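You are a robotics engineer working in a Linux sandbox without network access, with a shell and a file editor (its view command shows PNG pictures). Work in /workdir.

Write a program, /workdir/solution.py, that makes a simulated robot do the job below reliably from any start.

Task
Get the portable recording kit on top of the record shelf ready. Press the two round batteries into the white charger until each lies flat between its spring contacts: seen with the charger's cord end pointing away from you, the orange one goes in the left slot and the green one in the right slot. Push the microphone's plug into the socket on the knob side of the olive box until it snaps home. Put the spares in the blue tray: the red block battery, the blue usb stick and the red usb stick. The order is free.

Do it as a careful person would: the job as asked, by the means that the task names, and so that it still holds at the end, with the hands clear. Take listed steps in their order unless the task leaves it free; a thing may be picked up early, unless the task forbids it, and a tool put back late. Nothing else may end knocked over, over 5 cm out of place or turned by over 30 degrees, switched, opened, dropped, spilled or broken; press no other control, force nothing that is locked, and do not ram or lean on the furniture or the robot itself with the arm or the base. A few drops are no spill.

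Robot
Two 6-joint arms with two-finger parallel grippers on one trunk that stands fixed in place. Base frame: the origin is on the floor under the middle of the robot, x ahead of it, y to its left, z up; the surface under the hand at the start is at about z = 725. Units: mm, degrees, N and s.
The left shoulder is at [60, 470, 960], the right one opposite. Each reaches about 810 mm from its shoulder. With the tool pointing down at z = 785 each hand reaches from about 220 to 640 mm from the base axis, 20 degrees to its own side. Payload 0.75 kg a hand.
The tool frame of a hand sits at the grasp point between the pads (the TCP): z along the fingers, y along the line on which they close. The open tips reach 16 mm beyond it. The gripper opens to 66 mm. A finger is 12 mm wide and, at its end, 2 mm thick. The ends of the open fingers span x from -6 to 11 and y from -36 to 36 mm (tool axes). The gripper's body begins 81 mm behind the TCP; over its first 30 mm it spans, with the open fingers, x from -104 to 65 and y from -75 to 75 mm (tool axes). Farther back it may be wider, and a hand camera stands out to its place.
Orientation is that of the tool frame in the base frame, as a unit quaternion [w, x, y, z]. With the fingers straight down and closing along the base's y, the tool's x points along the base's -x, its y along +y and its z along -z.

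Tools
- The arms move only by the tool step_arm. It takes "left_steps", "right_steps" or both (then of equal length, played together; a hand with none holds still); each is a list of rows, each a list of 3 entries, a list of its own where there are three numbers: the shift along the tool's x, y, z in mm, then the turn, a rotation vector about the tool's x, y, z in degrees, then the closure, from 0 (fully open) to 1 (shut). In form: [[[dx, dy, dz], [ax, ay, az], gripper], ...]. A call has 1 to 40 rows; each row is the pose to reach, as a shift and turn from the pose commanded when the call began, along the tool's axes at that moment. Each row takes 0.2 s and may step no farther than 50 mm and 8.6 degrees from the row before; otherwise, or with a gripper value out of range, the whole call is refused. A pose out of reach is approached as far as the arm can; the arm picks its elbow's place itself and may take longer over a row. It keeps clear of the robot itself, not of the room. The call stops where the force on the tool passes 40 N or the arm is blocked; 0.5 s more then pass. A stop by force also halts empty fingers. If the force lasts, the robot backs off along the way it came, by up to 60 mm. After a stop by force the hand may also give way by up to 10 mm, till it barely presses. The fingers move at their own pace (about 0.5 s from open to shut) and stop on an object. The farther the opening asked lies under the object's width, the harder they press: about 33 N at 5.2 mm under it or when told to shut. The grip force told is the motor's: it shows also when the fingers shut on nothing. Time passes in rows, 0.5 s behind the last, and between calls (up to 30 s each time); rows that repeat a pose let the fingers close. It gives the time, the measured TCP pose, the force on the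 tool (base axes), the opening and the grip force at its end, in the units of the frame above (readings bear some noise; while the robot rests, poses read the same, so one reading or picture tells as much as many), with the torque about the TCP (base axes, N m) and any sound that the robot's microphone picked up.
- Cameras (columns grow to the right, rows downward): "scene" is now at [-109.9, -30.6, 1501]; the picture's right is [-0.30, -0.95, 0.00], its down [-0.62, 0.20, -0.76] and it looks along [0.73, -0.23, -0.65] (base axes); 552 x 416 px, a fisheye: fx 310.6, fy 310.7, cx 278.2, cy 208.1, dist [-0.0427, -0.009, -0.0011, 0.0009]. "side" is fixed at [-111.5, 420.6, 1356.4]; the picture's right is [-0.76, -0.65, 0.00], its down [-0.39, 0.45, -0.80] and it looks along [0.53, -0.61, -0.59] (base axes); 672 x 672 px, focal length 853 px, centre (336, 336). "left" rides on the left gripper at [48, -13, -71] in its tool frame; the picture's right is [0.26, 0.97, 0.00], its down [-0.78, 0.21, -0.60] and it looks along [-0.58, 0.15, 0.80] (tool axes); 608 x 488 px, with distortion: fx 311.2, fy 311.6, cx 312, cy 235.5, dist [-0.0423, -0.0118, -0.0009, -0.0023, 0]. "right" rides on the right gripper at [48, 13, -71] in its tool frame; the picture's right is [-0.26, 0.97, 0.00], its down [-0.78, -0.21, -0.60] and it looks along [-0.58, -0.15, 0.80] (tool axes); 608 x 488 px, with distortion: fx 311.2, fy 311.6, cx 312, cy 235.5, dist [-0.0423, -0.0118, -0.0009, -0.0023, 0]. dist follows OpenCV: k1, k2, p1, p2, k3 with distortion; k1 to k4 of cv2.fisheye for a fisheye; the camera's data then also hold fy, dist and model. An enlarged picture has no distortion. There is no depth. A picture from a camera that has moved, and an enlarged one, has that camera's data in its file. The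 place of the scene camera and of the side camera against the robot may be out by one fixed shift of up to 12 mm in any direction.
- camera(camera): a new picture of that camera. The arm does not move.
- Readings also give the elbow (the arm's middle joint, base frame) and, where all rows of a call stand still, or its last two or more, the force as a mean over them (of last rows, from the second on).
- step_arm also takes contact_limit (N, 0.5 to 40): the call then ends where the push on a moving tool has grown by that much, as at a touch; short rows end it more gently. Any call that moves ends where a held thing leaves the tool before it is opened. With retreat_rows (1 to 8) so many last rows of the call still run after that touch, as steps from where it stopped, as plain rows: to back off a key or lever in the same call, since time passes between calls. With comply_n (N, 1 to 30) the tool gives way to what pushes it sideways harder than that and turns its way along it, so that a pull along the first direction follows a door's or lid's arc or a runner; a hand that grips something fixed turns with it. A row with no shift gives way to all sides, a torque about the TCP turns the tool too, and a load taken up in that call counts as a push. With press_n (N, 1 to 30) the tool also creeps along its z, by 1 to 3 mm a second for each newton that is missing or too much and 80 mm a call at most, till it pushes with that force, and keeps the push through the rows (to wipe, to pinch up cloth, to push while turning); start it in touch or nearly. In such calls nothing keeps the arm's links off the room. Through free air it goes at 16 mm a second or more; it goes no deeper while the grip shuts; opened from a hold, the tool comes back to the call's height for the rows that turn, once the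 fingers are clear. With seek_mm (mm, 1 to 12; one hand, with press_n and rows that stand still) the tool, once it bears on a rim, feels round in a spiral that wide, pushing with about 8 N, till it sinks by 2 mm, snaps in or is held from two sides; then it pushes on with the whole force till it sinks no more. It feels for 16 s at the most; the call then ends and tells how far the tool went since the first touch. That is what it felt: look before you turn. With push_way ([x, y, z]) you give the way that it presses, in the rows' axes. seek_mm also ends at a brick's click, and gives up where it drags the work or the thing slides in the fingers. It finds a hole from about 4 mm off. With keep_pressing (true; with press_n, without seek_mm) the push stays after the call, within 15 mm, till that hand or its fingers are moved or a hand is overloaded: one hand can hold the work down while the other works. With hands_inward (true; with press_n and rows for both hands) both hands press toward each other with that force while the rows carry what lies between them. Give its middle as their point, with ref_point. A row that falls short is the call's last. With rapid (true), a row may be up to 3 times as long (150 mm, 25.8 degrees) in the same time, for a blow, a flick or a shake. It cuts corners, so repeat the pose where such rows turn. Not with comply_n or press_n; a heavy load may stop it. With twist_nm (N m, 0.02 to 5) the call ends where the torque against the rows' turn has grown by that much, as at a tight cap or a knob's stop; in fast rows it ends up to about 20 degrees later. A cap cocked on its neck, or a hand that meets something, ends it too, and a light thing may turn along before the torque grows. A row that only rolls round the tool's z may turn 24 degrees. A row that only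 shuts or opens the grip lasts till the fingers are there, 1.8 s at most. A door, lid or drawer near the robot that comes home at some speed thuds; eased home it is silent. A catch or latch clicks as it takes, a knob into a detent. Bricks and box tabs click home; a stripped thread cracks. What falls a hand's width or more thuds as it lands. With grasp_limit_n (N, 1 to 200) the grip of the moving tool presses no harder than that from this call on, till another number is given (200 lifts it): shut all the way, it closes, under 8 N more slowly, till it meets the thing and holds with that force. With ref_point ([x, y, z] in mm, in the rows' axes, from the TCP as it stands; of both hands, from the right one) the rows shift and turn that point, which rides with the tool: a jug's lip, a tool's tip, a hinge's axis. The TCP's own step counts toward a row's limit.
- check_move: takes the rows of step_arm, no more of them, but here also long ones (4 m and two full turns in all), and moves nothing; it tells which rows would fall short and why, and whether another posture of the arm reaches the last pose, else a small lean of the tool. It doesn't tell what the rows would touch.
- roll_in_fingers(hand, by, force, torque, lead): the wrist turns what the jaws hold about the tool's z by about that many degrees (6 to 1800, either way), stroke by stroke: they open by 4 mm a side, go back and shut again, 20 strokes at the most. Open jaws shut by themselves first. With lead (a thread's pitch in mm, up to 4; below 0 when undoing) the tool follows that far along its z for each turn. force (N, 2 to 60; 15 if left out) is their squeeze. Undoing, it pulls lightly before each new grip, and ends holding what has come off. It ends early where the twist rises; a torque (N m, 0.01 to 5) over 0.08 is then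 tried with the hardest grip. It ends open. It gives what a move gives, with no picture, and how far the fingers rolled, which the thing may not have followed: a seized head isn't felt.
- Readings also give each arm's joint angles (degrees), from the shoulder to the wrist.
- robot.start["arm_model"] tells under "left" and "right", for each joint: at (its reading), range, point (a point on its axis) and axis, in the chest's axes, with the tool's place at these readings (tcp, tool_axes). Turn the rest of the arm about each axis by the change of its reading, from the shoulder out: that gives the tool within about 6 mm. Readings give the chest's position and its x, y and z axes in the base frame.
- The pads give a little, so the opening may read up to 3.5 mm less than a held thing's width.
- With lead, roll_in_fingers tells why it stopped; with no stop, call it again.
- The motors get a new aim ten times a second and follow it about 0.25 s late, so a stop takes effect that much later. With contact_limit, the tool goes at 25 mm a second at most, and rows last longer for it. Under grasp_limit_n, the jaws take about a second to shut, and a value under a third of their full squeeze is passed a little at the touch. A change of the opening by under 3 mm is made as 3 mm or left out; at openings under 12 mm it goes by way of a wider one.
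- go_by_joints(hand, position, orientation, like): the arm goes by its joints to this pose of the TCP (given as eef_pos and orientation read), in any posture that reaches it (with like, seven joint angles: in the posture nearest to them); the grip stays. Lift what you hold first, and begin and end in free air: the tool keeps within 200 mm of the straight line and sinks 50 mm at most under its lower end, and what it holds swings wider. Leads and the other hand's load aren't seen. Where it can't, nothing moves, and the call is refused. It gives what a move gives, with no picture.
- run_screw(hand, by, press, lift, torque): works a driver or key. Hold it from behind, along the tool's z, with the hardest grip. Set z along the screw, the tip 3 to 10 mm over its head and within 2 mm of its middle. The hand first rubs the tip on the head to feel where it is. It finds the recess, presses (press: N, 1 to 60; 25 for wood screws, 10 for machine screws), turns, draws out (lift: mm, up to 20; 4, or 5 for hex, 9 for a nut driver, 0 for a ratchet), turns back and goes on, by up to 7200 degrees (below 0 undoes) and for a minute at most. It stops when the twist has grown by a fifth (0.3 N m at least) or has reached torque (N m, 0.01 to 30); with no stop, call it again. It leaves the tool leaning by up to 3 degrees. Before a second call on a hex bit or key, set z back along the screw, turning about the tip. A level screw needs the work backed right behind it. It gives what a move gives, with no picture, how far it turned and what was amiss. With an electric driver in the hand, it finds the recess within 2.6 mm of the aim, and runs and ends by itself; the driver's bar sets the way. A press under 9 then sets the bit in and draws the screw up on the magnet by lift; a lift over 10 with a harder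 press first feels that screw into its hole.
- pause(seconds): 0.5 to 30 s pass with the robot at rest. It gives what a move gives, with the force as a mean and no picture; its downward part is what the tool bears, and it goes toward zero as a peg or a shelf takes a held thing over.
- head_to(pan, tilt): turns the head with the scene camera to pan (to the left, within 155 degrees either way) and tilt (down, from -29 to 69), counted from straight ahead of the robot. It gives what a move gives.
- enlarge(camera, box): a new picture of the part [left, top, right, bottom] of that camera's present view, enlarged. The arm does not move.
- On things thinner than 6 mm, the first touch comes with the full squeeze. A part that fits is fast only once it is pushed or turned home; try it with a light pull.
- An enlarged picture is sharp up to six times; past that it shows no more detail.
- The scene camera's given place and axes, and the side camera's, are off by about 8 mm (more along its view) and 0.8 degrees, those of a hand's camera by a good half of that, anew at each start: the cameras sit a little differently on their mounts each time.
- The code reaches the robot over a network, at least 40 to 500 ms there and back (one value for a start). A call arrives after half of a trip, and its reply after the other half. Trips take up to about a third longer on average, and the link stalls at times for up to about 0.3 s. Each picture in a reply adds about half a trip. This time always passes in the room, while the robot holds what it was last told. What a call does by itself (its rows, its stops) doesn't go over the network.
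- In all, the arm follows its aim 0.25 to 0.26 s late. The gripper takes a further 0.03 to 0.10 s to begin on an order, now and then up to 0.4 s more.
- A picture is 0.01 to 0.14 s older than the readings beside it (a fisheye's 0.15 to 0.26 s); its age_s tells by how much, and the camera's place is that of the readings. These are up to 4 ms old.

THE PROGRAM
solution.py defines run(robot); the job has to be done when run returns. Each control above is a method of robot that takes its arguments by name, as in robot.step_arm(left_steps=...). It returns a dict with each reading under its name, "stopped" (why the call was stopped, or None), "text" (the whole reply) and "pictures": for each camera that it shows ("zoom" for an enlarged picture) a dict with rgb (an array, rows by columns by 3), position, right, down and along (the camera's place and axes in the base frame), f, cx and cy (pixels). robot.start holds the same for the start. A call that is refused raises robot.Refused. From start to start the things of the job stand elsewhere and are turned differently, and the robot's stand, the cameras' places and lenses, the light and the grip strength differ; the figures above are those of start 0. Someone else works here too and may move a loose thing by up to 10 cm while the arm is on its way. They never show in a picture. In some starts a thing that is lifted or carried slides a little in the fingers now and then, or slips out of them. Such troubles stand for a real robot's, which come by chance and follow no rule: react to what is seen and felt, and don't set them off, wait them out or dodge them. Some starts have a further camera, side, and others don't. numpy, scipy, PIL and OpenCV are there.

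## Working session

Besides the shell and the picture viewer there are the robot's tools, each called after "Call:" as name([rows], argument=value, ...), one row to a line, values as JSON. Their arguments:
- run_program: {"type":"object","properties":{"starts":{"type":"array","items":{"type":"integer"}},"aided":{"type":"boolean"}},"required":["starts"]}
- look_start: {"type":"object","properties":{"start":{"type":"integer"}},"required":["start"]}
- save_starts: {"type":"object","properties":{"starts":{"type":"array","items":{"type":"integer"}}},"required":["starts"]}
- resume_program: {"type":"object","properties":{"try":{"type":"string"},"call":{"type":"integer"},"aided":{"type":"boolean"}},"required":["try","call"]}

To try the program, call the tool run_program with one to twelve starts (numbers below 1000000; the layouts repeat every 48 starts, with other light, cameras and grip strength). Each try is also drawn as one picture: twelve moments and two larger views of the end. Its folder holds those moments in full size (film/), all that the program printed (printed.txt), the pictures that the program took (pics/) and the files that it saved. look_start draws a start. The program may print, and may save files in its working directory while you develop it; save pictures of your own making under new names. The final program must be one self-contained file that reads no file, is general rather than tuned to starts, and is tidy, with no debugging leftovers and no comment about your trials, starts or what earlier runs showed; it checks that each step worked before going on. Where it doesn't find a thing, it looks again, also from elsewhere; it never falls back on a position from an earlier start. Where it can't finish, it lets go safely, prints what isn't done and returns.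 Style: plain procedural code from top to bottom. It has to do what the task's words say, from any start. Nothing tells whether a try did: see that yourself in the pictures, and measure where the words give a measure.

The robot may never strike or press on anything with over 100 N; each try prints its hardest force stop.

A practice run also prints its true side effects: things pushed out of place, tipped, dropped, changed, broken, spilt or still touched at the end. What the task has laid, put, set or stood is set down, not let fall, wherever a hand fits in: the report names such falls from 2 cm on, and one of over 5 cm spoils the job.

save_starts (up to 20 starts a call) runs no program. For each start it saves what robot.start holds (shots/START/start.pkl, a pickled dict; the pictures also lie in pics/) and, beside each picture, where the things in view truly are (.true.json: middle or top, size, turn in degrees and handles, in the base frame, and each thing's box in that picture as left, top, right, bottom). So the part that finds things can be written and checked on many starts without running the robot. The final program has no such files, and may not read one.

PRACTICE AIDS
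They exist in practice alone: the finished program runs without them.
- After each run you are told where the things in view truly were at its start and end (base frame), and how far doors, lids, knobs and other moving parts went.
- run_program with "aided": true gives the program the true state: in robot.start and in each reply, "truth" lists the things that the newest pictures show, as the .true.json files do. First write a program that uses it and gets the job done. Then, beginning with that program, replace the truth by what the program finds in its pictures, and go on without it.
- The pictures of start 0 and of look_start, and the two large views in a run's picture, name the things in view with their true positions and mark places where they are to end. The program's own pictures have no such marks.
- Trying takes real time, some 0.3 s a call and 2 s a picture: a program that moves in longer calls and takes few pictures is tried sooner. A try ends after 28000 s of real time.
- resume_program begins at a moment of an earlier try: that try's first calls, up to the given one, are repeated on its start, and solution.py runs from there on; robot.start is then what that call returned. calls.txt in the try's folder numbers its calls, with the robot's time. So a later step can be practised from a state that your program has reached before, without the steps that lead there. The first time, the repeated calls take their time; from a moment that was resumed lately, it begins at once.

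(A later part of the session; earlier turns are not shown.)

```bash
cd /workdir && cat src/e_see.py
```

```text
# ---------------------------------------------------------------- shapes

def slab(x0, x1, y0, y1, z0, z1):
    return np.array([[x, y, z] for x in (x0, x1) for y in (y0, y1) for z in (z0, z1)], float)


def rounded(length, width, radius, *heights):
    """Corner points of an upright prism whose outline is a rectangle with round corners."""
    angles = np.radians((np.arange(4)[:, None] * 90 + [1, 30, 60, 89]).ravel())
    way = np.c_[np.cos(angles), np.sin(angles)]
    rim = np.sign(way) * [length / 2 - radius, width / 2 - radius] + radius * way
    return np.concatenate([np.insert(rim, 2, height, axis=1) for height in heights])


def rod(x0, x1, radius, sides=16):
    angles = 2 * np.pi * np.arange(sides) / sides
    return np.array([[x, radius * np.sin(angle), radius * np.cos(angle)] for x in (x0, x1) for angle in angles])


def finger(gap, side):
    """Corner points of a finger's tapered end and of its root, in the tool frame."""
    tip, waist = slab(-0.5, 9.5, 0, 2, 16, 16), slab(-19, 17.5, 5.5, 21.5, -34, -34)
    root = np.r_[waist, slab(-23, 25, 6.5, 25, -41, -41), slab(-23, 31, 7.5, 28, -66, -50)]
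    return [(points + [0, gap / 2, 0]) * [1, side, 1] for points in (np.r_[tip, waist], root)]


def model(name, size, seed, parts):
    """A kind of thing: its size, how to spot it (cue, height, least width) and its convex parts (cue, points)."""
    return dict(name=name, size=np.array(size, float), seed=seed, parts=parts)


def round_battery(colour):
    return [model(colour + " battery", (50, 14, 14), (colour, 0, 5),
                  [(colour, ("sleeve", -24.8, 12.5, 7.1)), ("grey", ("sleeve", 12.5, 23, 7.1))])]


def plain_box(name, colour, sizes):
    return [model(name, (x, y, z), (colour, z / 2 - 1, 5), [(colour, rounded(x, y, 2, -z / 2, z / 2))])
            for x, y, z in sizes]


def charger_tops():
    """The charger's upper faces. Its x points to the cord end."""
    faces = [(33.5, 54.5, -35.3, 35.3, 14.5), (-55.3, -20, -35.3, 35.3, 11.5), (-20, 33.5, -10.2, 10.2, 7.5),
             (-20, 33.5, 26.8, 35.4, 7.5), (-20, 33.5, -35.4, -26.8, 7.5)]
    display = slab(-46.2, -31.2, -26, 26, 11.5, 11.5)
    return [("lighter", slab(*face, face[-1])) for face in faces] + [("darker", display)]


# Each thing's own frame has x along its length and z up; a thing that can lie in several ways has several models.
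MODELS = {
    "orange battery": round_battery("orange"),
    "green battery": round_battery("green"),
    "blue usb stick": plain_box("blue usb stick", "royal", [(41.5, 17.5, 8), (41.5, 8, 17.5)]),
    "red usb stick": plain_box("red usb stick", "red", [(41.5, 17.5, 8), (41.5, 8, 17.5)]),
    "block battery": plain_box("block battery", "red", [(26, 17.5, 45), (45, 26, 17.5), (45, 17.5, 26)]),
    "tray": [model("tray", (130, 85, 14), ("blue", 4, 30), [("cool", rounded(129.5, 84.5, 6, -7, 7))])],
    "charger": [model("charger", (116, 76, 29), ("white", 10, 30), charger_tops())],
    "box": [model("box", (178, 124, 52), ("olive", 26, 50), [("olive", rounded(176, 122, 3, 26.5, 21))])],
    "plug": [model("plug", (36, 12, 12), ("black", 0, 7), [("grey", rod(-18, 17, 5.9)), ("grey", rod(20, 43.5, 2.8))])],
}
SOCKET_MODEL = model("socket", (2, 12, 12), None, [("darker", rod(0, 0, 3)), ("lighter", rod(0, 1.8, 5.9, 6))])

# A colour is where all of its margins are positive; warm, yellow and light are measured against the wood.
COLOURS = {
    "orange": lambda warm, yellow, light: (warm - 0.2, yellow - warm + 0.05),
    "red": lambda warm, yellow, light: (warm - 0.5 * yellow - 0.24, warm - yellow - 0.1),
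    "green": lambda warm, yellow, light: (-warm - 0.45, yellow + 0.3),
    "blue": lambda warm, yellow, light: (-warm - 0.6 * yellow - 0.56, -yellow - 0.4, light - 0.15),
    "royal": lambda warm, yellow, light: (0.6 * warm - yellow - 0.42, -warm - 0.22, light - 0.2),
    "cool": lambda warm, yellow, light: (-warm - 0.6 * yellow - 0.3,),
    "bare": lambda warm, yellow, light: (0.13 - np.abs(warm), 0.25 - np.abs(yellow), light - 0.35),
    "olive": lambda warm, yellow, light: (-warm - 0.14, warm + 0.5, yellow + 0.26, (light - 0.36) / 2),
    "grey": lambda warm, yellow, light: (-warm - 0.6 * yellow - 0.2, warm + 0.42, -yellow - 0.12),
    "white": lambda warm, yellow, light: (-yellow - 0.24, warm + 0.42, yellow + 0.58, light - 0.6),
    "black": lambda warm, yellow, light: (-warm - 0.6 * yellow - 0.2, warm + 0.42, -yellow - 0.12, 0.55 - light),
}


def cue_image(view, cue):
    """How well each pixel fits a cue: from -1 to 1 for a colour, else a measure of its brightness."""
    if cue not in view:
        if cue in COLOURS:
            view[cue] = np.clip(np.min(COLOURS[cue](*chroma(view)), axis=0) / 0.08, -1, 1).astype(np.float32)
        else:
            level = 5 * np.log(view["rgb"][..., 2].astype(np.float32) + 10)
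            view[cue] = cv2.GaussianBlur(level if cue == "lighter" else -level, (0, 0), 0.6)
    return view[cue]


def in_sight(view):
    """Mask of the pixels that the fingers leave free."""
    if "free" not in view:
        hidden = np.zeros(view["rgb"].shape[:2], np.uint8)
        for points in finger(view["gap"], 1) + finger(view["gap"], -1):
            local = (points @ view["tool"].T + view["tcp"] - view["place"]) @ view["axes"]
            local[:, 2] = np.maximum(local[:, 2], 3)
            pixels = to_pixels(view, rim_points(view, local @ view["axes"].T + view["place"], 2)[0])
            cv2.fillPoly(hidden, [np.clip(pixels, -9000, 9000).astype(np.int32)], 1)
        margin = 2 * int(view["focal"][0] / 100) + 1
        view["free"] = 1 - cv2.dilate(hidden, np.ones((margin, margin), np.uint8)).astype(np.float32)
    return view["free"]


def rim_points(view, points, spacing, ordered=False):
    """Evenly spaced points round the outline of a convex part, as a view sees it, and their directions."""
    local = (points - view["place"]) @ view["axes"]
    flat = (local[:, :2] / np.maximum(local[:, 2:], 1)).astype(np.float32)
    if not ordered:
        points = points[cv2.convexHull(flat, returnPoints=False).ravel()]
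    elif cv2.contourArea(flat, True) < 0:
        points = points[::-1]
    sides = np.roll(points, -1, axis=0) - points
    lengths = np.linalg.norm(sides, axis=1) + 1e-9
    ends = np.cumsum(lengths)
    marks = np.arange(spacing / 2, ends[-1], spacing)
    side = np.searchsorted(ends, marks)
    way = sides[side] / lengths[side, None]
    return points[side] + way * (marks - ends[side] + lengths[side])[:, None], way


def part_outline(view, thing, shape, spacing):
    """Outline of one part of a thing. A sleeve shows only its side that faces the camera, and no ends."""
    if isinstance(shape, tuple):
        _, x0, x1, radius = shape
        _, y, z = (view["place"] - thing["position"]) @ thing["rotation"]
        angles = np.arctan2(z, y) + np.linspace(-1, 1, 9) * np.arccos(min(radius / np.hypot(y, z), 1))
        arc = radius * np.c_[np.cos(angles), np.sin(angles)]
        shape = np.r_[np.insert(arc, 0, x0, axis=1), np.insert(arc[::-1], 0, x1, axis=1)]
        return rim_points(view, shape @ thing["rotation"].T + thing["position"], spacing, ordered=True)
    return rim_points(view, shape @ thing["rotation"].T + thing["position"], spacing)


# ---------------------------------------------------------------- finding things

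def edges_near(views, thing, reach):
    """Looks across a thing's outline for its edges, within `reach` mm.

    For each outline point in sight: the point, its outward normal, how far out the edge lies, and its strength.
    """
    found = [np.zeros((0, 9))]
    for view, (cue, shape) in product(views, thing["parts"]):
        points, way = part_outline(view, thing, shape, np.clip(thing["size"].max() / 40, 1, 3))
        pixels = to_pixels(view, points)
        normals = unit(np.cross(way, points - view["place"]))
        outward = to_pixels(view, points + normals) - pixels
        ahead = unit(points - view["place"]) @ view["axes"][:, 2] > 0.58
        seen = ahead & (sample(in_sight(view), pixels[None])[0] > 0.99)
        if thing["name"] == "tray":                    # only its rim shows well; its outer walls lie in shadow
            seen &= points[:, 2] > thing["position"][2] + 5
        if seen.sum() < 3:
            continue
        points, normals, pixels, outward = points[seen], normals[seen], pixels[seen], outward[seen]
        step = max(reach / 10, 0.5 / np.median(np.linalg.norm(outward, axis=1)))
        count = max(int(reach / step), 2)
        track = pixels[:, None] + outward[:, None] * (np.arange(-count - 4, count + 5) * step)[:, None]
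        profile, free = sample(cue_image(view, cue), track), sample(in_sight(view), track) > 0.99
        kernel = np.array([[1, 2, 3, 3, 0, -3, -3, -2, -1]], np.float32) / 18
        strength = cv2.filter2D(profile, -1, kernel) * cv2.erode(free.astype(np.uint8), np.ones((1, 9), np.uint8))
        strength = strength[:, 3:-3]
        nearness = 1 - 0.4 * np.linspace(-1, 1, 2 * count + 3) ** 2
        best = (np.minimum(strength, 1 + 0.1 * strength) * nearness)[:, 1:-1].argmax(1) + 1
        around = np.take_along_axis(strength, best[:, None] + [-1, 0, 1], 1)
        offsets = (best - count - 1 + np.clip(peak_offset(*around.T), -1, 1)) * step
        found.append(np.c_[points, normals, offsets, np.clip(around[:, 1] * 2, 0, 1), np.full(len(points), step)])
    return np.concatenate(found)


# How freely a fit may shift and turn a thing: hardly at all, as it rests level, and as it lies on something else.
STEADY = (0.15, 0.15, 0.01, 0.01, 0.01, 0.15)
LEVEL = (30, 30, 0.01, 0.01, 0.01, 40)
LOOSE = (30, 30, 6, 1, 10, 40)


def fit(views, thing, reaches=(5, 2.5, 1.5), freedom=LEVEL, frame=np.eye(3)):
    """The thing, shifted and turned until its outline lies on the edges in the views, with the fit's score."""
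    thing, spread, total = dict(thing), np.array(freedom, float), np.zeros(6)
    for reach in reaches:
        edges = edges_near(views, thing, reach)
        points, normals, offsets, strength, step = edges[:, :3], edges[:, 3:6], *edges[:, 6:].T
        rows = np.c_[normals @ frame, np.radians(np.cross(points - thing["position"], normals)) @ frame]
        change = np.zeros(6)
        for tolerance in (reach, reach / 2, reach / 4, reach / 5):
            weight = strength ** 2 / (1 + ((offsets - rows @ change) / np.maximum(tolerance, step)) ** 2) ** 2
            weight = weight / (1 + 4 * step) ** 2
            change = np.linalg.solve(rows.T * weight @ rows + np.diag(spread ** -2),
                                     rows.T @ (weight * offsets) - total / spread ** 2)
        total += change
        thing["position"] = thing["position"] + frame @ change[:3]
        thing["rotation"] = turn(frame @ change[3:]) @ thing["rotation"]
    agree = (np.abs(offsets - rows @ change) < 0.7 + step) & (strength > 0.3)
    thing["score"] = agree.sum() / (len(agree) + 10)
    # How far the place could still be off, given the edges that were found.
    known = rows[agree].T @ rows[agree] + np.diag(spread ** -2)
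    thing["doubt"] = np.sqrt(np.trace(np.linalg.inv(known)[:3, :3]))
    return thing


def top_view(views, cue, height):
    """Mask, on a 2 mm grid at a height, of the places that most views show in a colour."""
    grid = np.stack(np.broadcast_arrays(MAP_CORNER[0] + np.arange(0, MAP_SIZE[0], 2)[None, :],
                                        MAP_CORNER[1] + np.arange(0, MAP_SIZE[1], 2)[:, None], height), -1)
    votes = np.zeros(grid.shape[:2])
    for view in views:
        rays = unit(grid - view["place"])
        pixels = to_pixels(view, grid)
        weight = (rays @ view["axes"][:, 2] > 0.58) * np.maximum(-rays[..., 2] - 0.4, 0) ** 2
        votes += weight * sample(in_sight(view), pixels) * sample(cue_image(view, cue), pixels)
    return (votes > 0).astype(np.uint8)


def spot(views, kind, shelf):
    """Rough poses at which the views may show a thing of some kind."""
    cue, height, width = kind["seed"]
    length, breadth, tall = kind["size"]
    mask = top_view(views, cue, shelf + tall / 2 + height)
    if cue != "black":                                 # closing would join the plug to its cord
        mask = cv2.morphologyEx(mask, cv2.MORPH_CLOSE, np.ones((3 if width < 10 else 9,) * 2, np.uint8))
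    disc = cv2.getStructuringElement(cv2.MORPH_ELLIPSE, (width // 4 * 2 + 1,) * 2)
    mask, poses = cv2.morphologyEx(mask, cv2.MORPH_OPEN, disc), []
    for contour in cv2.findContours(mask, cv2.RETR_EXTERNAL, cv2.CHAIN_APPROX_NONE)[0]:
        middle, sides, angle = cv2.minAreaRect(contour)
        sides = 2 * np.array(sides) + 2
        if 0.5 * length < sides.max() < 1.4 * length + tall and 0.4 * breadth < sides.min() < 1.4 * breadth + tall:
            angle += 90 * (sides[1] > sides[0])
            turns = (0, 45, 90, 135) if tall > length else (0, 180) if len(kind["parts"]) > 1 else (0,)
            position = np.r_[MAP_CORNER + 2 * np.array(middle), shelf + tall / 2]
            poses += [(position, spin(angle + more)) for more in turns]
    return poses


def locate(views, name, shelf, freedom=LEVEL):
    """All fits of a named thing in the views, the best one first."""
    fits = []
    for kind in MODELS[name]:
        for position, rotation in spot(views, kind, shelf):
            fits.append(fit(best_views(views, position), dict(kind, position=position, rotation=rotation),
                            (12, 9, 6, 4, 2.5, 1.5), freedom, rotation))
    return sorted(fits, key=lambda thing: -thing["score"])


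def cord_beyond(views, plug):
    """From 0 to 1, how clearly a cord runs on beyond the pin of a fitted plug, which is then back to front."""
    angles, radii = np.meshgrid(np.radians(np.arange(-35, 36)), [30, 32, 34, 36])
    fan = np.stack([18 + radii * np.cos(angles), radii * np.sin(angles), np.full(radii.shape, -3)], -1)
    fan = fan @ plug["rotation"].T + plug["position"]
    return np.mean([sample(cue_image(view, "grey") * in_sight(view), to_pixels(view, fan)).max(1) > 0.1
                    for view in best_views(views, fan[1, 35])])


def best_views(views, position):
    return sorted(views, key=lambda view: -sight(view, position))[:4]


def sight(view, position):
    """How good a view of a place is: near, from above and not hidden."""
    ray = position - view["place"]
    around = to_pixels(view, position + slab(-25, 25, -25, 25, 0, 0))
    free = sample(in_sight(view), around[None]).mean() * (unit(ray) @ view["axes"][:, 2] > 0.65)
    return free ** 2 * unit(ray)[2] ** 2 / np.linalg.norm(ray)
```

```bash
cd /workdir && cat src/f_plan.py src/g_act.py
```

```text
# ---------------------------------------------------------------- planning

GRIP = np.array([5.0, 0.0, 13.0])               # middle of the pads' ends, in the tool frame
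HOVER = 45                                      # the hand takes its last look from this far back
SPARES = ["red usb stick", "blue usb stick", "block battery"]
SLOTS = {"orange battery": 18.7, "green battery": -18.7}     # to the left, seen towards the cord end
GOALS = {"red usb stick": "tray", "orange battery": "charger", "green battery": "charger",
         "blue usb stick": "tray", "block battery": "tray", "plug": "box"}
TRAY_FLOOR = 4.0
CLUTTER_HEIGHT = 76
BATTERY_TILT = 8
PIN_LENGTH = 25
SOCKET = np.array([-65.0, -63.0, -3.5])         # in the box's frame, whose y points away from the knob side


def lattice(x0, x1, y0, y1, z0, z1, step=14):
    """Points that fill a box."""
    ticks = [np.linspace(low, high, int((high - low) / step) + 2) for low, high in ((x0, x1), (y0, y1), (z0, z1))]
    return np.stack(np.meshgrid(*ticks), -1).reshape(-1, 3)


def hand_points(gap):
    """Points all over the gripper, in the tool frame, and the extra room that each should have."""
    back = np.array([0, 3, 6, 10, 15, 21, 28, 36, 44, 52, 62, 75])
    fingers = np.array([[x, side * (gap / 2 + y), 16 - b] for b in back for side in (1, -1)
                        for x in np.linspace(max(-0.5 - 0.37 * b, -23), 9.5 + 0.17 * b if b < 50 else 31, 3)
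                        for y in (0, min(2 + 0.4 * b, 28))])
    body = np.r_[lattice(-22, 35, -77, 77, -100, -72), lattice(-112, -36, -27, 27, -140, -95),
                 lattice(22, 66, -27, 27, -93, -69), lattice(-42, 42, -42, 42, -230, -135, 40)]
    return np.r_[fingers, body], np.r_[(16 - fingers[:, 2]) / 20, np.full(len(body), 5.0)]


def extent(thing):
    """Half the size of the box that holds a thing with its ends, which aren't always told apart."""
    more = {"blue usb stick": (11, 0, 0), "red usb stick": (11, 0, 0), "plug": (25, 0, 0), "block battery": (2, 0, 3)}
    return thing["size"] / 2 + more.get(thing["name"], 0)


def obstacles(world, *left_out):
    """Boxes (middles, axes, half sizes) round the wall and the things on the shelf."""
    boxes = [world["wall"]] + world["clutter"]
    for name, thing in world["things"].items():
        if name in left_out:
            continue
        if name == "tray":
            pieces = [((0, side * 41.5, 0), (65, 1.5, 7)) for side in (1, -1)]
            pieces += [((side * 64, 0, 0), (1.5, 42.5, 7)) for side in (1, -1)]
        elif name == "charger":
            pieces = [((0, 0, -4.5), (58, 38, 10)), ((44, 0, 0), (10.5, 36, 14.5)), ((-37.5, 0, 0), (18, 36, 11.5))]
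        elif name == "box":
            pieces = [((0, 0, 0), (89, 62, 27)), ((-30, -71, -3), (10, 10, 10)), ((50, -71, 2), (10, 10, 10))]
        else:
            pieces = [((0, 0, 0), extent(thing))]
        boxes += [(thing["position"] + thing["rotation"] @ middle, thing["rotation"], half) for middle, half in pieces]
    return [np.array(column, float) for column in zip(*boxes)]


def within(thing, point):
    """A point in a thing's own frame."""
    return (point - thing["position"]) @ thing["rotation"]


def gaps(points, boxes):
    """For each box, point and axis of the box: how far the point lies outside it."""
    middles, axes, halves = boxes
    return np.abs((points - middles[:, None]) @ axes) - halves[:, None]


def room(position, rotation, gap, boxes):
    """The least distance between the hand in a pose and the boxes."""
    points, extra = hand_points(gap)
    return (gaps(points @ rotation.T + position, boxes).max(2) - extra).min()


def pose_cost(arm, position, rotation, gap, boxes):
    """How awkward it is to work in a pose and to come to it along the fingers; None if that can't be done."""
    q = posture(arm, position, rotation, 1)
    if q is None:
        return None
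    back = position - HOVER * rotation[:, 2]
    free = min(room(point, rotation, gap, boxes) for point in (position, (position + back) / 2, back))
    if free < -1.5 or any(posture(arm, point, rotation) is None for point in (back, position + 25 * UP)):
        return None
    lean = np.degrees(np.arcsin(rotation[2, 0]))
    strain = (2 * max(0, q[1] - 64) + max(0, 50 - q[2]) / 2 + max(0, 30 - q[4]) / 4 + max(0, q[4] - 105) / 3
              + max(0, abs(q[5]) - 140) / 5)
    return strain + max(0, 6 - free) ** 2 + (lean + 8) ** 2 / 100


def in_hand(thing, position, rotation):
    """A thing in the frame of the tool that closes on it; the pads centre it and square it up."""
    facing = rotation.T @ thing["rotation"]
    across = np.abs(facing[1]).argmax()
    axis = facing[:, across] * np.sign(facing[1, across])
    swivel = np.degrees(np.cross(axis, [0, 1, 0]))
    return dict(thing, position=(thing["position"] - position) @ rotation * [1, 0, 1], rotation=turn(swivel) @ facing,
                width=thing["size"][across], skew=np.linalg.norm(swivel))


def carried(load, position, rotation):
    """A held thing in the base frame."""
    return dict(load, position=position + rotation @ load["position"], rotation=rotation @ load["rotation"])


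def holding(load, position, rotation):
    """The tool pose that brings a held thing to a pose."""
    tool = rotation @ load["rotation"].T
    return position - tool @ load["position"], tool


def grasps(world, thing, skews=(0,)):
    """Ways to take a thing, the best first. A skewed grasp reaches farther; the pads then turn the thing."""
    boxes, (length, _, tall), ways = obstacles(world, thing["name"]), thing["size"], []
    # How far under the thing's middle the fingertips go.
    depth = 3.5 if thing["name"] in SLOTS else 4.0 if thing["name"] == "plug" else min(tall / 2 - 1.5, 20 - tall / 2)
    middle = thing["position"] - thing["rotation"][:, 0] * (5 if thing["name"] == "plug" else 0)
    turns = (0,) if thing["name"] == "plug" else (0, 90, 180, 270) if tall > length else (0, 180)
    leans = (20, 25, 15) if thing["name"] == "plug" else (-20, -10, 0, 8, 15, 20, 25, 30, 35, 40, 45)
    for arm, quarter, skew, lean in product(world["arms"], turns, skews, leans):
        rotation = fingers_down(heading(thing["rotation"][:, 0]) + quarter + skew, lean)
        position = middle - rotation @ GRIP
        position[2] = middle[2] - depth - (slab(-0.5, 9.5, 0, 0, 16, 16) @ rotation[2]).min()
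        load, options = in_hand(thing, position, rotation), []
        for play in (14, 8):
            gap = load["width"] + play + abs(skew) / 3
            cost = pose_cost(arm, position, rotation, gap, boxes)
            if cost is not None:
                options.append((cost + (14 - play) / 2 + skew ** 2 / 30, gap))
        if options:
            cost, gap = min(options)
            ways.append(dict(cost=cost, arm=arm, position=position, rotation=rotation, gap=gap, load=load))
    return sorted(ways, key=lambda way: way["cost"])


def slot_pose(world, name, flip=0, along=0.0, above=0.0, tilt=0.0):
    """A battery's pose in its slot, shifted towards the cord end and raised, with that end tilted down."""
    charger = world["things"]["charger"]
    return (charger["position"] + charger["rotation"] @ [6.8 + along, SLOTS[name], 10.5 + above],
            charger["rotation"] @ turn([0, tilt, 0]) @ spin(flip))


def in_tray(world, name):
    thing, tray = world["things"][name], world["things"]["tray"]
    reach = np.abs(tray["rotation"].T @ thing["rotation"]) @ thing["size"] / 2
    return np.all(np.abs(within(tray, thing["position"]))[:2] + reach[:2] < [64.5, 42])


def tray_places(world, load):
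    """Poses (cost, position, rotation) in the tray that are clear of its walls and of what lies in it."""
    tray, half, places = world["things"]["tray"], extent(load), []
    boxes = obstacles(world, load["name"])
    spots = lattice(-48, 48, -24, 24, 0, 0, 6.1)[::2]
    more = any(name not in world["things"] or not in_tray(world, name) for name in SPARES if name != load["name"])
    for yaw in range(0, 360, 15):
        rotation = tray["rotation"] @ spin(yaw)
        reach = np.abs(spin(yaw)) @ half
        outline = lattice(-half[0], half[0], -half[1], half[1], 0, 0, 8)[::2] @ rotation.T
        for spot in spots[np.all(np.abs(spots) + reach < [58, 35.5, 99], axis=1)]:
            position = tray["position"] + tray["rotation"] @ spot + UP * (TRAY_FLOOR - 7 + load["size"][2] / 2)
            points = (outline + position) * [1, 1, 0] + UP * (tray["position"][2] - 2)
            free = gaps(points, boxes).max(2).min()
            if free > 3:
                # Things are kept towards the ends and square to the tray, which leaves room for the others.
                crowding = (60 - abs(spot[0]) + reach[0] / 2) / 6 + abs(wrap(yaw, 90)) / 10
                places.append((crowding * more + max(0, 9 - free), position, rotation))
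    return places


def free_places(world, load, near):
    """Poses (cost, position, rotation) on bare shelf."""
    boxes, places = obstacles(world, load["name"]), []
    for row, column in np.argwhere(world["bare"][::12, ::12]) * 12:
        position = np.r_[MAP_CORNER + [2 * column, 2 * row], world["shelf"] + load["size"][2] / 2]
        if gaps(position[None], boxes)[..., :2].max(2).min() > 42:
            places += [(np.linalg.norm(position - near) / 20, position, spin(yaw)) for yaw in range(0, 360, 30)]
    return places


def goal_places(world, load):
    name = load["name"]
    if name in SLOTS:
        return [(0, *slot_pose(world, name, flip, tilt=BATTERY_TILT)) for flip in (0, 180)]
    if name == "plug":
        return [(0, *plug_pose(world, PIN_LENGTH))]
    return tray_places(world, load)


def placings(world, arm, load, places):
    """Yields the ways in which an arm can bring what it holds to these places, roughly the best first."""
    boxes, ways = obstacles(world, load["name"]), []
    for cost, position, rotation in places:
        pose = holding(load, position, rotation)
        stretch = np.linalg.norm(to_wrist(arm, *pose))
        if stretch < 600:
            ways.append(dict(cost=cost, guess=cost + max(0, stretch - 565) / 3, pose=pose, position=position,
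                             rotation=rotation))
    ways.sort(key=lambda way: way["guess"])
    for first in range(0, min(len(ways), 200), 20):
        batch = [(pose_cost(arm, *way["pose"], load["width"] + 7, boxes), way) for way in ways[first:first + 20]]
        yield from sorted((dict(way, cost=way["cost"] + cost) for cost, way in batch if cost is not None),
                          key=lambda way: way["cost"])


def direct_plan(world, thing, ways):
    """The best of these grasps from which the same arm can bring the thing to its goal, or None."""
    best, places = None, goal_places(world, thing)
    for grasp in ways if places else []:
        if best and grasp["cost"] + min(place[0] for place in places) > best["cost"] - 1:
            break
        way = next(placings(world, grasp["arm"], grasp["load"], places), None)
        if way and (best is None or grasp["cost"] + way["cost"] < best["cost"]):
            best = dict(grasp, cost=grasp["cost"] + way["cost"], relay=None)
    return best


def plan(world, name):
    """How to take a thing: straight to its goal, or first to a place from where that can be done better."""
    thing = world["things"][name]
    ways = grasps(world, thing)
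    if not ways or ways[0]["cost"] > 30:
        ways = grasps(world, thing, (0, -10, 10, -20, 20, -30, 30, -40, 40))
    best = direct_plan(world, thing, ways)
    goal = world["things"][GOALS[name]]
    places = free_places(world, thing, (thing["position"] + goal["position"]) / 2)
    for grasp in ways[:3]:
        if best and best["cost"] < grasp["cost"] + 40:
            break
        for way in islice(placings(world, grasp["arm"], grasp["load"], places), 24):
            there = dict(thing, position=way["position"], rotation=way["rotation"])
            onward = direct_plan(world, there, grasps(world, there))
            cost = grasp["cost"] + way["cost"] + onward["cost"] + 10 if onward else np.inf
            if onward and (best is None or cost < best["cost"]):
                best = dict(grasp, cost=cost, relay=(0, way["position"], way["rotation"]))
    return best


def plug_pose(world, depth):
    """The plug's pose with its pin this deep in the socket."""
    box = world["things"]["box"]
    rotation = box["rotation"] @ spin(90)
    return box["position"] + box["rotation"] @ SOCKET + rotation[:, 0] * (depth - 43), rotation


def map_shelf(world, views):
    """Notes where the shelf is bare for a good way round, the wall behind its far edge, and what else stands on it."""
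    wood = cv2.morphologyEx(top_view(views, "bare", world["shelf"]), cv2.MORPH_OPEN, np.ones((5, 5), np.uint8))
    outline = max(cv2.findContours(wood, cv2.RETR_EXTERNAL, cv2.CHAIN_APPROX_NONE)[0], key=cv2.contourArea)
    middle, sides, angle = cv2.minAreaRect(outline)
    corners = MAP_CORNER + 2 * cv2.boxPoints((middle, sides, angle))
    first, second = corners[np.argsort(corners[:, 0])[2:]]
    axes = spin(wrap(heading(second - first) - 90, 180))
    world["wall"] = (np.r_[(first + second) / 2, world["shelf"]] + axes[:, 0] * 110, axes, (100, 900, 900))
    inner = cv2.boxPoints((middle, (sides[0] - 45, sides[1] - 45), angle)).astype(np.int32)
    world["clutter"] = dark_clutter(views, cv2.fillPoly(np.zeros_like(wood), [inner], 1), world["shelf"])
    wood = cv2.morphologyEx(wood, cv2.MORPH_CLOSE, np.ones((3, 3), np.uint8))
    world["bare"] = cv2.erode(wood, cv2.getStructuringElement(cv2.MORPH_ELLIPSE, (41, 41)), borderValue=0)


def dark_clutter(views, region, shelf):
    """Boxes, strip by strip, round the tall black things in a region of the map: headphones and microphone."""
    half = CLUTTER_HEIGHT / 2
    mask = cv2.morphologyEx(top_view(views, "black", shelf + half) * region, cv2.MORPH_CLOSE, np.ones((5, 5), np.uint8))
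    count, labels = cv2.connectedComponents(mask)
    boxes = []
    for label in range(1, count):
        points = MAP_CORNER + 2 * np.argwhere(labels == label)[:, ::-1]
        if len(points) > 200:
            for strip in np.unique(points[:, 0] // 36):
                inside = points[points[:, 0] // 36 == strip]
                low, high = inside.min(0), inside.max(0)
                boxes.append((np.r_[(low + high) / 2, shelf + half], np.eye(3), np.r_[(high - low) / 2 + 1, half]))
    return boxes


# ---------------------------------------------------------------- moving about

def at(arm, point):
    """Where a point of the tool frame is."""
    position, rotation = tool_pose(arm)
    return position + rotation @ point


def home_in(arm, point, goal, tolerance, tries):
    """Brings a point of the tool frame to a place, in small steps."""
    for _ in range(tries):
        miss = goal - at(arm, point)
        if np.linalg.norm(miss) < tolerance:
            break
        nudge(arm, 0.8 * miss, point)


def detour(world, arm, q, boxes):
    """How far the hand and its load must go up, and back from the wall, to pass safely in a posture."""
< truncated lines 294-321 >
... = np.array([detour(world, arm, q, boxes) for q in postures])
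    heights = np.array([pose[0][2] for pose in poses])
    # The way goes no lower than the straight line, and rises and sinks gradually.
    lifts = np.maximum(needs[:, 0], np.interp(gentle(count), [0, 1], [origin[2], position[2]]) - heights)
    slope = 8 * np.abs(np.subtract.outer(range(count + 1), range(count + 1)))
    lifts, backs = (np.maximum(need - slope, 0).max(1) for need in (lifts, needs[:, 1]))
    path = [start]
    for q, (point, facing), lift, back in zip(postures, poses, lifts, backs):
        shifted = inverse(arm, point + lift * UP - back * world["wall"][1][:, 0], facing, q + arm["offset"])
        raised = q + lift / forward(arm, q)[2][2, 1] * np.array([0, 1, 0, 0, -1, 0])
        path.append(raised if shifted is None or np.abs(shifted - q).max() > 30 else shifted - arm["offset"])
    rise, sink = (np.linspace(a, b, int(np.abs(b - a).max() / 1.5) + 2)[1:] for a, b in (path[:2], (path[-1], goal)))
    follow(arm, list(rise) + path[2:] + list(sink))


def withdraw(world, arm):
    """Takes an empty hand up and out of the way."""
    if tool_pose(arm)[0][2] < world["shelf"] + 120:
        travel(world, arm, np.array([330.0, 330 * arm["side"], world["shelf"] + 200]), fingers_down(-20 * arm["side"]))
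    park(arm)


def viewpoint(world, arm, target, height, yaw, slant):
    """A tool pose from which the camera sees a place over the fingers, or None. It looks `slant` off the vertical."""
    rotation = fingers_down(yaw, slant - 18)
    camera = target + height * (UP - np.tan(np.radians(slant)) * spin(yaw)[:, 0])
    position = camera - rotation @ arm["mount"][0]
    if posture(arm, position, rotation, 2) is None or room(position, rotation, 66, obstacles(world)) < 10:
        return None
    return position, rotation


def look_over(world, arm, target, count, height=200):
    """Up to so many views of a place, from different sides."""
    views, bearing = [], heading(target - arm["points"][1])
    for side in (0, 45, -45, 80, -80):
        poses = (viewpoint(world, arm, target, height, bearing + side, slant) for slant in (15, 25, 35, 45))
        pose = next((pose for pose in poses if pose), None)
        if pose and len(views) < count:
            travel(world, arm, *pose)
            if not arm["load"]:
                set_gap(arm, 66)
            views.append(look(arm))
    return views


def nearest_arm(world, position):
    return min(world["arms"], key=lambda arm: np.linalg.norm(position - arm["points"][1]))


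# ---------------------------------------------------------------- keeping track of things

def convincing(thing):
    least = 0.45 if thing["name"] in SPARES or thing["name"] in SLOTS else 0.33
    return thing["score"] > least and thing["doubt"] < 1


def note(world, thing):
    """Keeps the pose of a thing that has been seen. What lies in it has moved along."""
    old = world["things"].get(thing["name"], thing)
    swivel = spin(wrap(heading(thing["rotation"][:, 0]) - heading(old["rotation"][:, 0]), 180))
    for other in world["things"].values():
        inside = np.abs(within(old, other["position"])) < old["size"] / 2
        if GOALS.get(other["name"]) == old["name"] and inside[:2].all():
            other.update(position=thing["position"] + swivel @ (other["position"] - old["position"]),
                         rotation=swivel @ other["rotation"])
    world["things"][thing["name"]] = thing
    world["unsure"].discard(thing["name"])


def settled(world, views, thing):
    """A small thing that turns up within the tray lies on the tray's floor."""
    tray = world["things"].get("tray")
    if tray and thing["name"] in GOALS and np.all(np.abs(within(tray, thing["position"]))[:2] < [60, 38]):
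        height = world["shelf"] + TRAY_FLOOR + thing["size"][2] / 2
        if thing["position"][2] < height - 1:
            return fit(views, dict(thing, position=np.r_[thing["position"][:2], height]))
    return thing


def mistaken(world, thing):
    """Whether a fit lies on another thing of the same colour, which fits there about as well."""
    return any(other["name"] != thing["name"] and other["seed"][0] == thing["seed"][0]
               and other["name"] not in world["unsure"] and other["score"] > thing["score"] - 0.15
               and np.linalg.norm((other["position"] - thing["position"])[:2]) < 14
               for other in world["things"].values())


def identify(world, views, name, raised=False):
    """Looks for a thing anywhere in some views, on the shelf or raised on others; tells whether it was found."""
    fits = []
    for level in (4, 12, 24, 52) if raised else (0,):
        fits += locate(views, name, world["shelf"] + level, LOOSE if raised else LEVEL)
    fits = [settled(world, views, thing) for thing in fits if thing["score"] > 0.25]
    fits = [thing for thing in fits if convincing(thing) and not mistaken(world, thing)]
    if fits:
        thing = max(fits, key=lambda thing: thing["score"] - (0.3 * cord_beyond(views, thing) if name == "plug" else 0))
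        if name == "box" and thing["rotation"][0, 1] < 0:         # its outline is the same both ways round
            thing["rotation"] = thing["rotation"] @ spin(180)
        note(world, thing)
    return bool(fits)


def confirm(world, views, name, freedom=LEVEL):
    """Refines a thing's pose if the views show it near its known place, and tells whether they do."""
    fits = [fit(views, world["things"][name], reaches, freedom) for reaches in ((4, 2.5, 1.5), (10, 7, 4, 2.5, 1.5))]
    thing = max(fits, key=lambda thing: thing["score"])
    if convincing(thing):
        note(world, thing)
    return convincing(thing)


def recognise(world, views, name):
    """Looks for a thing in its slot, at its known place and anywhere else on the shelf."""
    return (name in SLOTS and "charger" in world["things"] and check_battery(world, views, name)
            or confirm(world, views, name) or identify(world, views, name))


def search(world, name, arm=None):
    """Looks for a thing round its last known place, and then all over the shelf."""
    old, views = world["things"].get(name), []
    world["unsure"].add(name)
    if old:
        arm = arm or nearest_arm(world, old["position"])
        target = np.r_[old["position"][:2], world["shelf"] + old["size"][2] / 2]
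        views = look_over(world, arm, target, 2, 135 if arm["load"] else 200)
        if views and recognise(world, views, name):
            return
        if arm["load"]:
            raise Failed(f"the {name} was not seen")
        if views and name in GOALS and identify(world, views, name, raised=True):
            return
    for arm in world["arms"]:
        for back, aside in ((380, 50), (380, 280), (200, 170)):
            target = np.array([world["wall"][0][0] - back, aside * arm["side"], world["shelf"]])
            views += look_over(world, arm, target, 1, 260)
    if not (identify(world, views, name) or name in GOALS and identify(world, views, name, raised=True)):
        raise Failed(f"the {name} was not found")


def still_held(world, arm):
    """Whether the hand has its load. One that has slipped out is noted as lying somewhere below."""
    load = arm["load"]
    if load and arm["gap"] < load["width"] - 4.5:
        thing, arm["load"] = carried(load, *tool_pose(arm)), None
        thing["position"][2] = world["shelf"] + thing["size"][2] / 2
        world["things"][load["name"]] = dict(thing, rotation=spin(heading(thing["rotation"][:, 0])))
        world["unsure"].add(load["name"])
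    return arm["load"] is not None


def check_load(world, arm, views, pitches=()):
    """Makes sure that the hand still holds its load. Measures how it lies there, and tells whether that worked."""
    load = arm["load"]
    if not still_held(world, arm):
        raise Failed(f"the {load['name']} slipped out of the hand")
    position, rotation = tool_pose(arm)
    freedom, fits = (3, 0.7, 2, 1 + load["skew"], 8, 1 + load["skew"]), []
    for pitch, reaches in [(0, (4,)), (0, (10, 7, 4))] + [(pitch, (7, 4)) for pitch in pitches]:
        swivel = turn([0, pitch, 0])
        start = dict(load, position=GRIP + swivel @ (load["position"] - GRIP), rotation=swivel @ load["rotation"])
        fits.append(fit(views, carried(start, position, rotation), reaches + (2.5, 1.5, 1), freedom, rotation))
    thing = max(fits, key=lambda thing: thing["score"] + 0.05 * (thing is fits[0]))
    if thing["score"] > 0.3:
        arm["load"] = dict(thing, position=(thing["position"] - position) @ rotation,
                           rotation=rotation.T @ thing["rotation"])
    return thing["score"] > 0.3


# ---------------------------------------------------------------- taking and setting down

def backed_off(position, rotation):
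    return position - HOVER * rotation[:, 2], rotation


def grip(world, name, way):
    """Closes on a thing by a planned grasp. Tells False if a last look shows the thing to lie elsewhere."""
    arm, before = way["arm"], world["things"][name]
    if way["gap"] < arm["gap"]:
        set_gap(arm, way["gap"])
    travel(world, arm, *backed_off(way["position"], way["rotation"]))
    set_gap(arm, way["gap"])
    if not recognise(world, [look(arm)], name):
        raise Failed(f"the {name} is not where it was")
    thing = world["things"][name]
    swivel = wrap(heading(thing["rotation"][:, 0]) - heading(before["rotation"][:, 0]))
    if np.linalg.norm(thing["position"] - before["position"]) > 6 or abs(swivel) > 8:
        return False
    rotation = spin(swivel) @ way["rotation"]
    position = thing["position"] + spin(swivel) @ (way["position"] - before["position"])
    move(arm, position + 7 * UP, rotation, pace=9)
    home_in(arm, GRIP, position + rotation @ GRIP + 4 * UP, 1.5, 5)
    home_in(arm, GRIP, position + rotation @ GRIP, 0.9, 3)
    set_gap(arm, 0)
    load = in_hand(thing, *tool_pose(arm))
    if not -4 < arm["gap"] - load["width"] < 2.5 + load["skew"] / 2:
        set_gap(arm, max(way["gap"], arm["gap"] + 6))
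        raise Failed(f"the fingers didn't close properly on the {name}")
    arm["load"] = load
    return True


def lift(arm, height=22):
    position, rotation = tool_pose(arm)
    move(arm, position + height * UP, rotation, pace=6, learn=False)


def approach(world, arm, places, target):
    """Carries the load to just before the best of its places, and looks at both the load and the target there."""
    sure = target is None
    for _ in range(4):
        way = next(placings(world, arm, arm["load"], places()), None)
        if way is None:
            raise Failed(f"the {arm['load']['name']} can't be brought to its place")
        travel(world, arm, way["pose"][0] - 25 * way["pose"][1][:, 2] + 8 * UP, way["pose"][1])
        views = [look(arm)]
        check_load(world, arm, views)
        if sure:
            return way["position"], way["rotation"]
        before = world["things"][target]
        seen = confirm(world, views, target, STEADY if target == "tray" else LEVEL)
        if not seen:
            search(world, target, arm)
        after = world["things"][target]
        sure = np.linalg.norm(after["position"] - before["position"]) < 8
        if seen and sure:
            swivel = after["rotation"] @ before["rotation"].T
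            return after["position"] + swivel @ (way["position"] - before["position"]), swivel @ way["rotation"]
    raise Failed(f"the {target} doesn't stay in one place")


def let_go(world, arm):
    """Opens the fingers a little and draws them off the load."""
    relax(arm)
    position, rotation = tool_pose(arm)
    if arm["load"]:
        world["things"][arm["load"]["name"]], arm["load"] = carried(arm["load"], position, rotation), None
    set_gap(arm, arm["gap"] + 8)
    move(arm, *backed_off(position, rotation), pace=7, learn=False)


def set_down(world, arm, places, target=None):
    """Sets the load down on the shelf or in the tray, and looks where it lies."""
    position, rotation = approach(world, arm, places, target)
    load = arm["load"]
    move(arm, *holding(load, position + 8 * UP, rotation), pace=8)
    home_in(arm, load["position"], position + 4 * UP, 1.5, 3)
    home_in(arm, load["position"], position - 0.8 * UP, 1.2, 2)
    let_go(world, arm)
    views = [look(arm)]
    if target:
        views += look_over(world, arm, world["things"][target]["position"], 1, 190)
        if not confirm(world, views, target):
            search(world, target)
    world["things"][load["name"]].update(position=position, rotation=rotation)
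    if not confirm(world, views, load["name"]):
        search(world, load["name"])


# ---------------------------------------------------------------- the batteries

def seat_battery(world, arm):
    """Lowers the battery into its slot, its end first against the contact at the cord end, and presses it flat."""
    name = arm["load"]["name"]
    _, rotation = approach(world, arm, lambda: goal_places(world, arm["load"]), "charger")
    load = arm["load"]
    move(arm, *holding(load, slot_pose(world, name, along=-2, above=18)[0], rotation), pace=6)
    for along, above, tolerance, tries in ((-2, 15, 1.0, 5), (-1.5, 9, 1.0, 3), (2.5, 5.5, 1.0, 2), (2, -1, 1.5, 2)):
        home_in(arm, load["position"], slot_pose(world, name, along=along, above=above)[0], tolerance, tries)
    bear(arm, load["position"], -6 * UP)
    let_go(world, arm)
    views = [look(arm)]
    for count, height in ((1, 130), (3, 160)):
        views += look_over(world, arm, slot_pose(world, name)[0], count, height)
        if not (confirm(world, views, "charger") and check_battery(world, views, name)):
            raise Failed(f"the {name} was not seen on the charger")
        if in_slot(world, name):
            break


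def check_battery(world, views, name):
    """Measures how a battery lies in its slot, and tells whether the views show it there at all."""
    old = world["things"][name]
    flip = 0 if old["rotation"][:, 0] @ world["things"]["charger"]["rotation"][:, 0] > 0 else 180
    position, rotation = slot_pose(world, name, flip)
    # The white charger shines on the battery's flanks, so that less of them shows the colour.
    sleeve = dict(old, position=position, rotation=rotation, parts=[(old["seed"][0], ("sleeve", -24.3, 12.5, 6.3))])
    flat = fit(views, sleeve, (3, 2, 1.5), (2, 2, 0.3, 0.01, 0.5, 2), rotation)
    free = fit(views, sleeve, (8, 5, 2.5, 1.5), (10, 10, 10, 0.01, 20, 20), rotation)
    thing = free if free["score"] > flat["score"] + 0.08 else flat
    seen = thing["score"] > (0.3 if thing is flat else 0.45)
    if seen:
        note(world, dict(thing, parts=old["parts"]))
    return seen


def in_slot(world, name):
    thing = world["things"][name]
    position, rotation = slot_pose(world, name)
    along, aside, above = (thing["position"] - position) @ rotation
    return abs(along) < 4 and abs(aside) < 3.5 and -5 < above + 25 * abs(thing["rotation"][2, 0]) < 3.2
```

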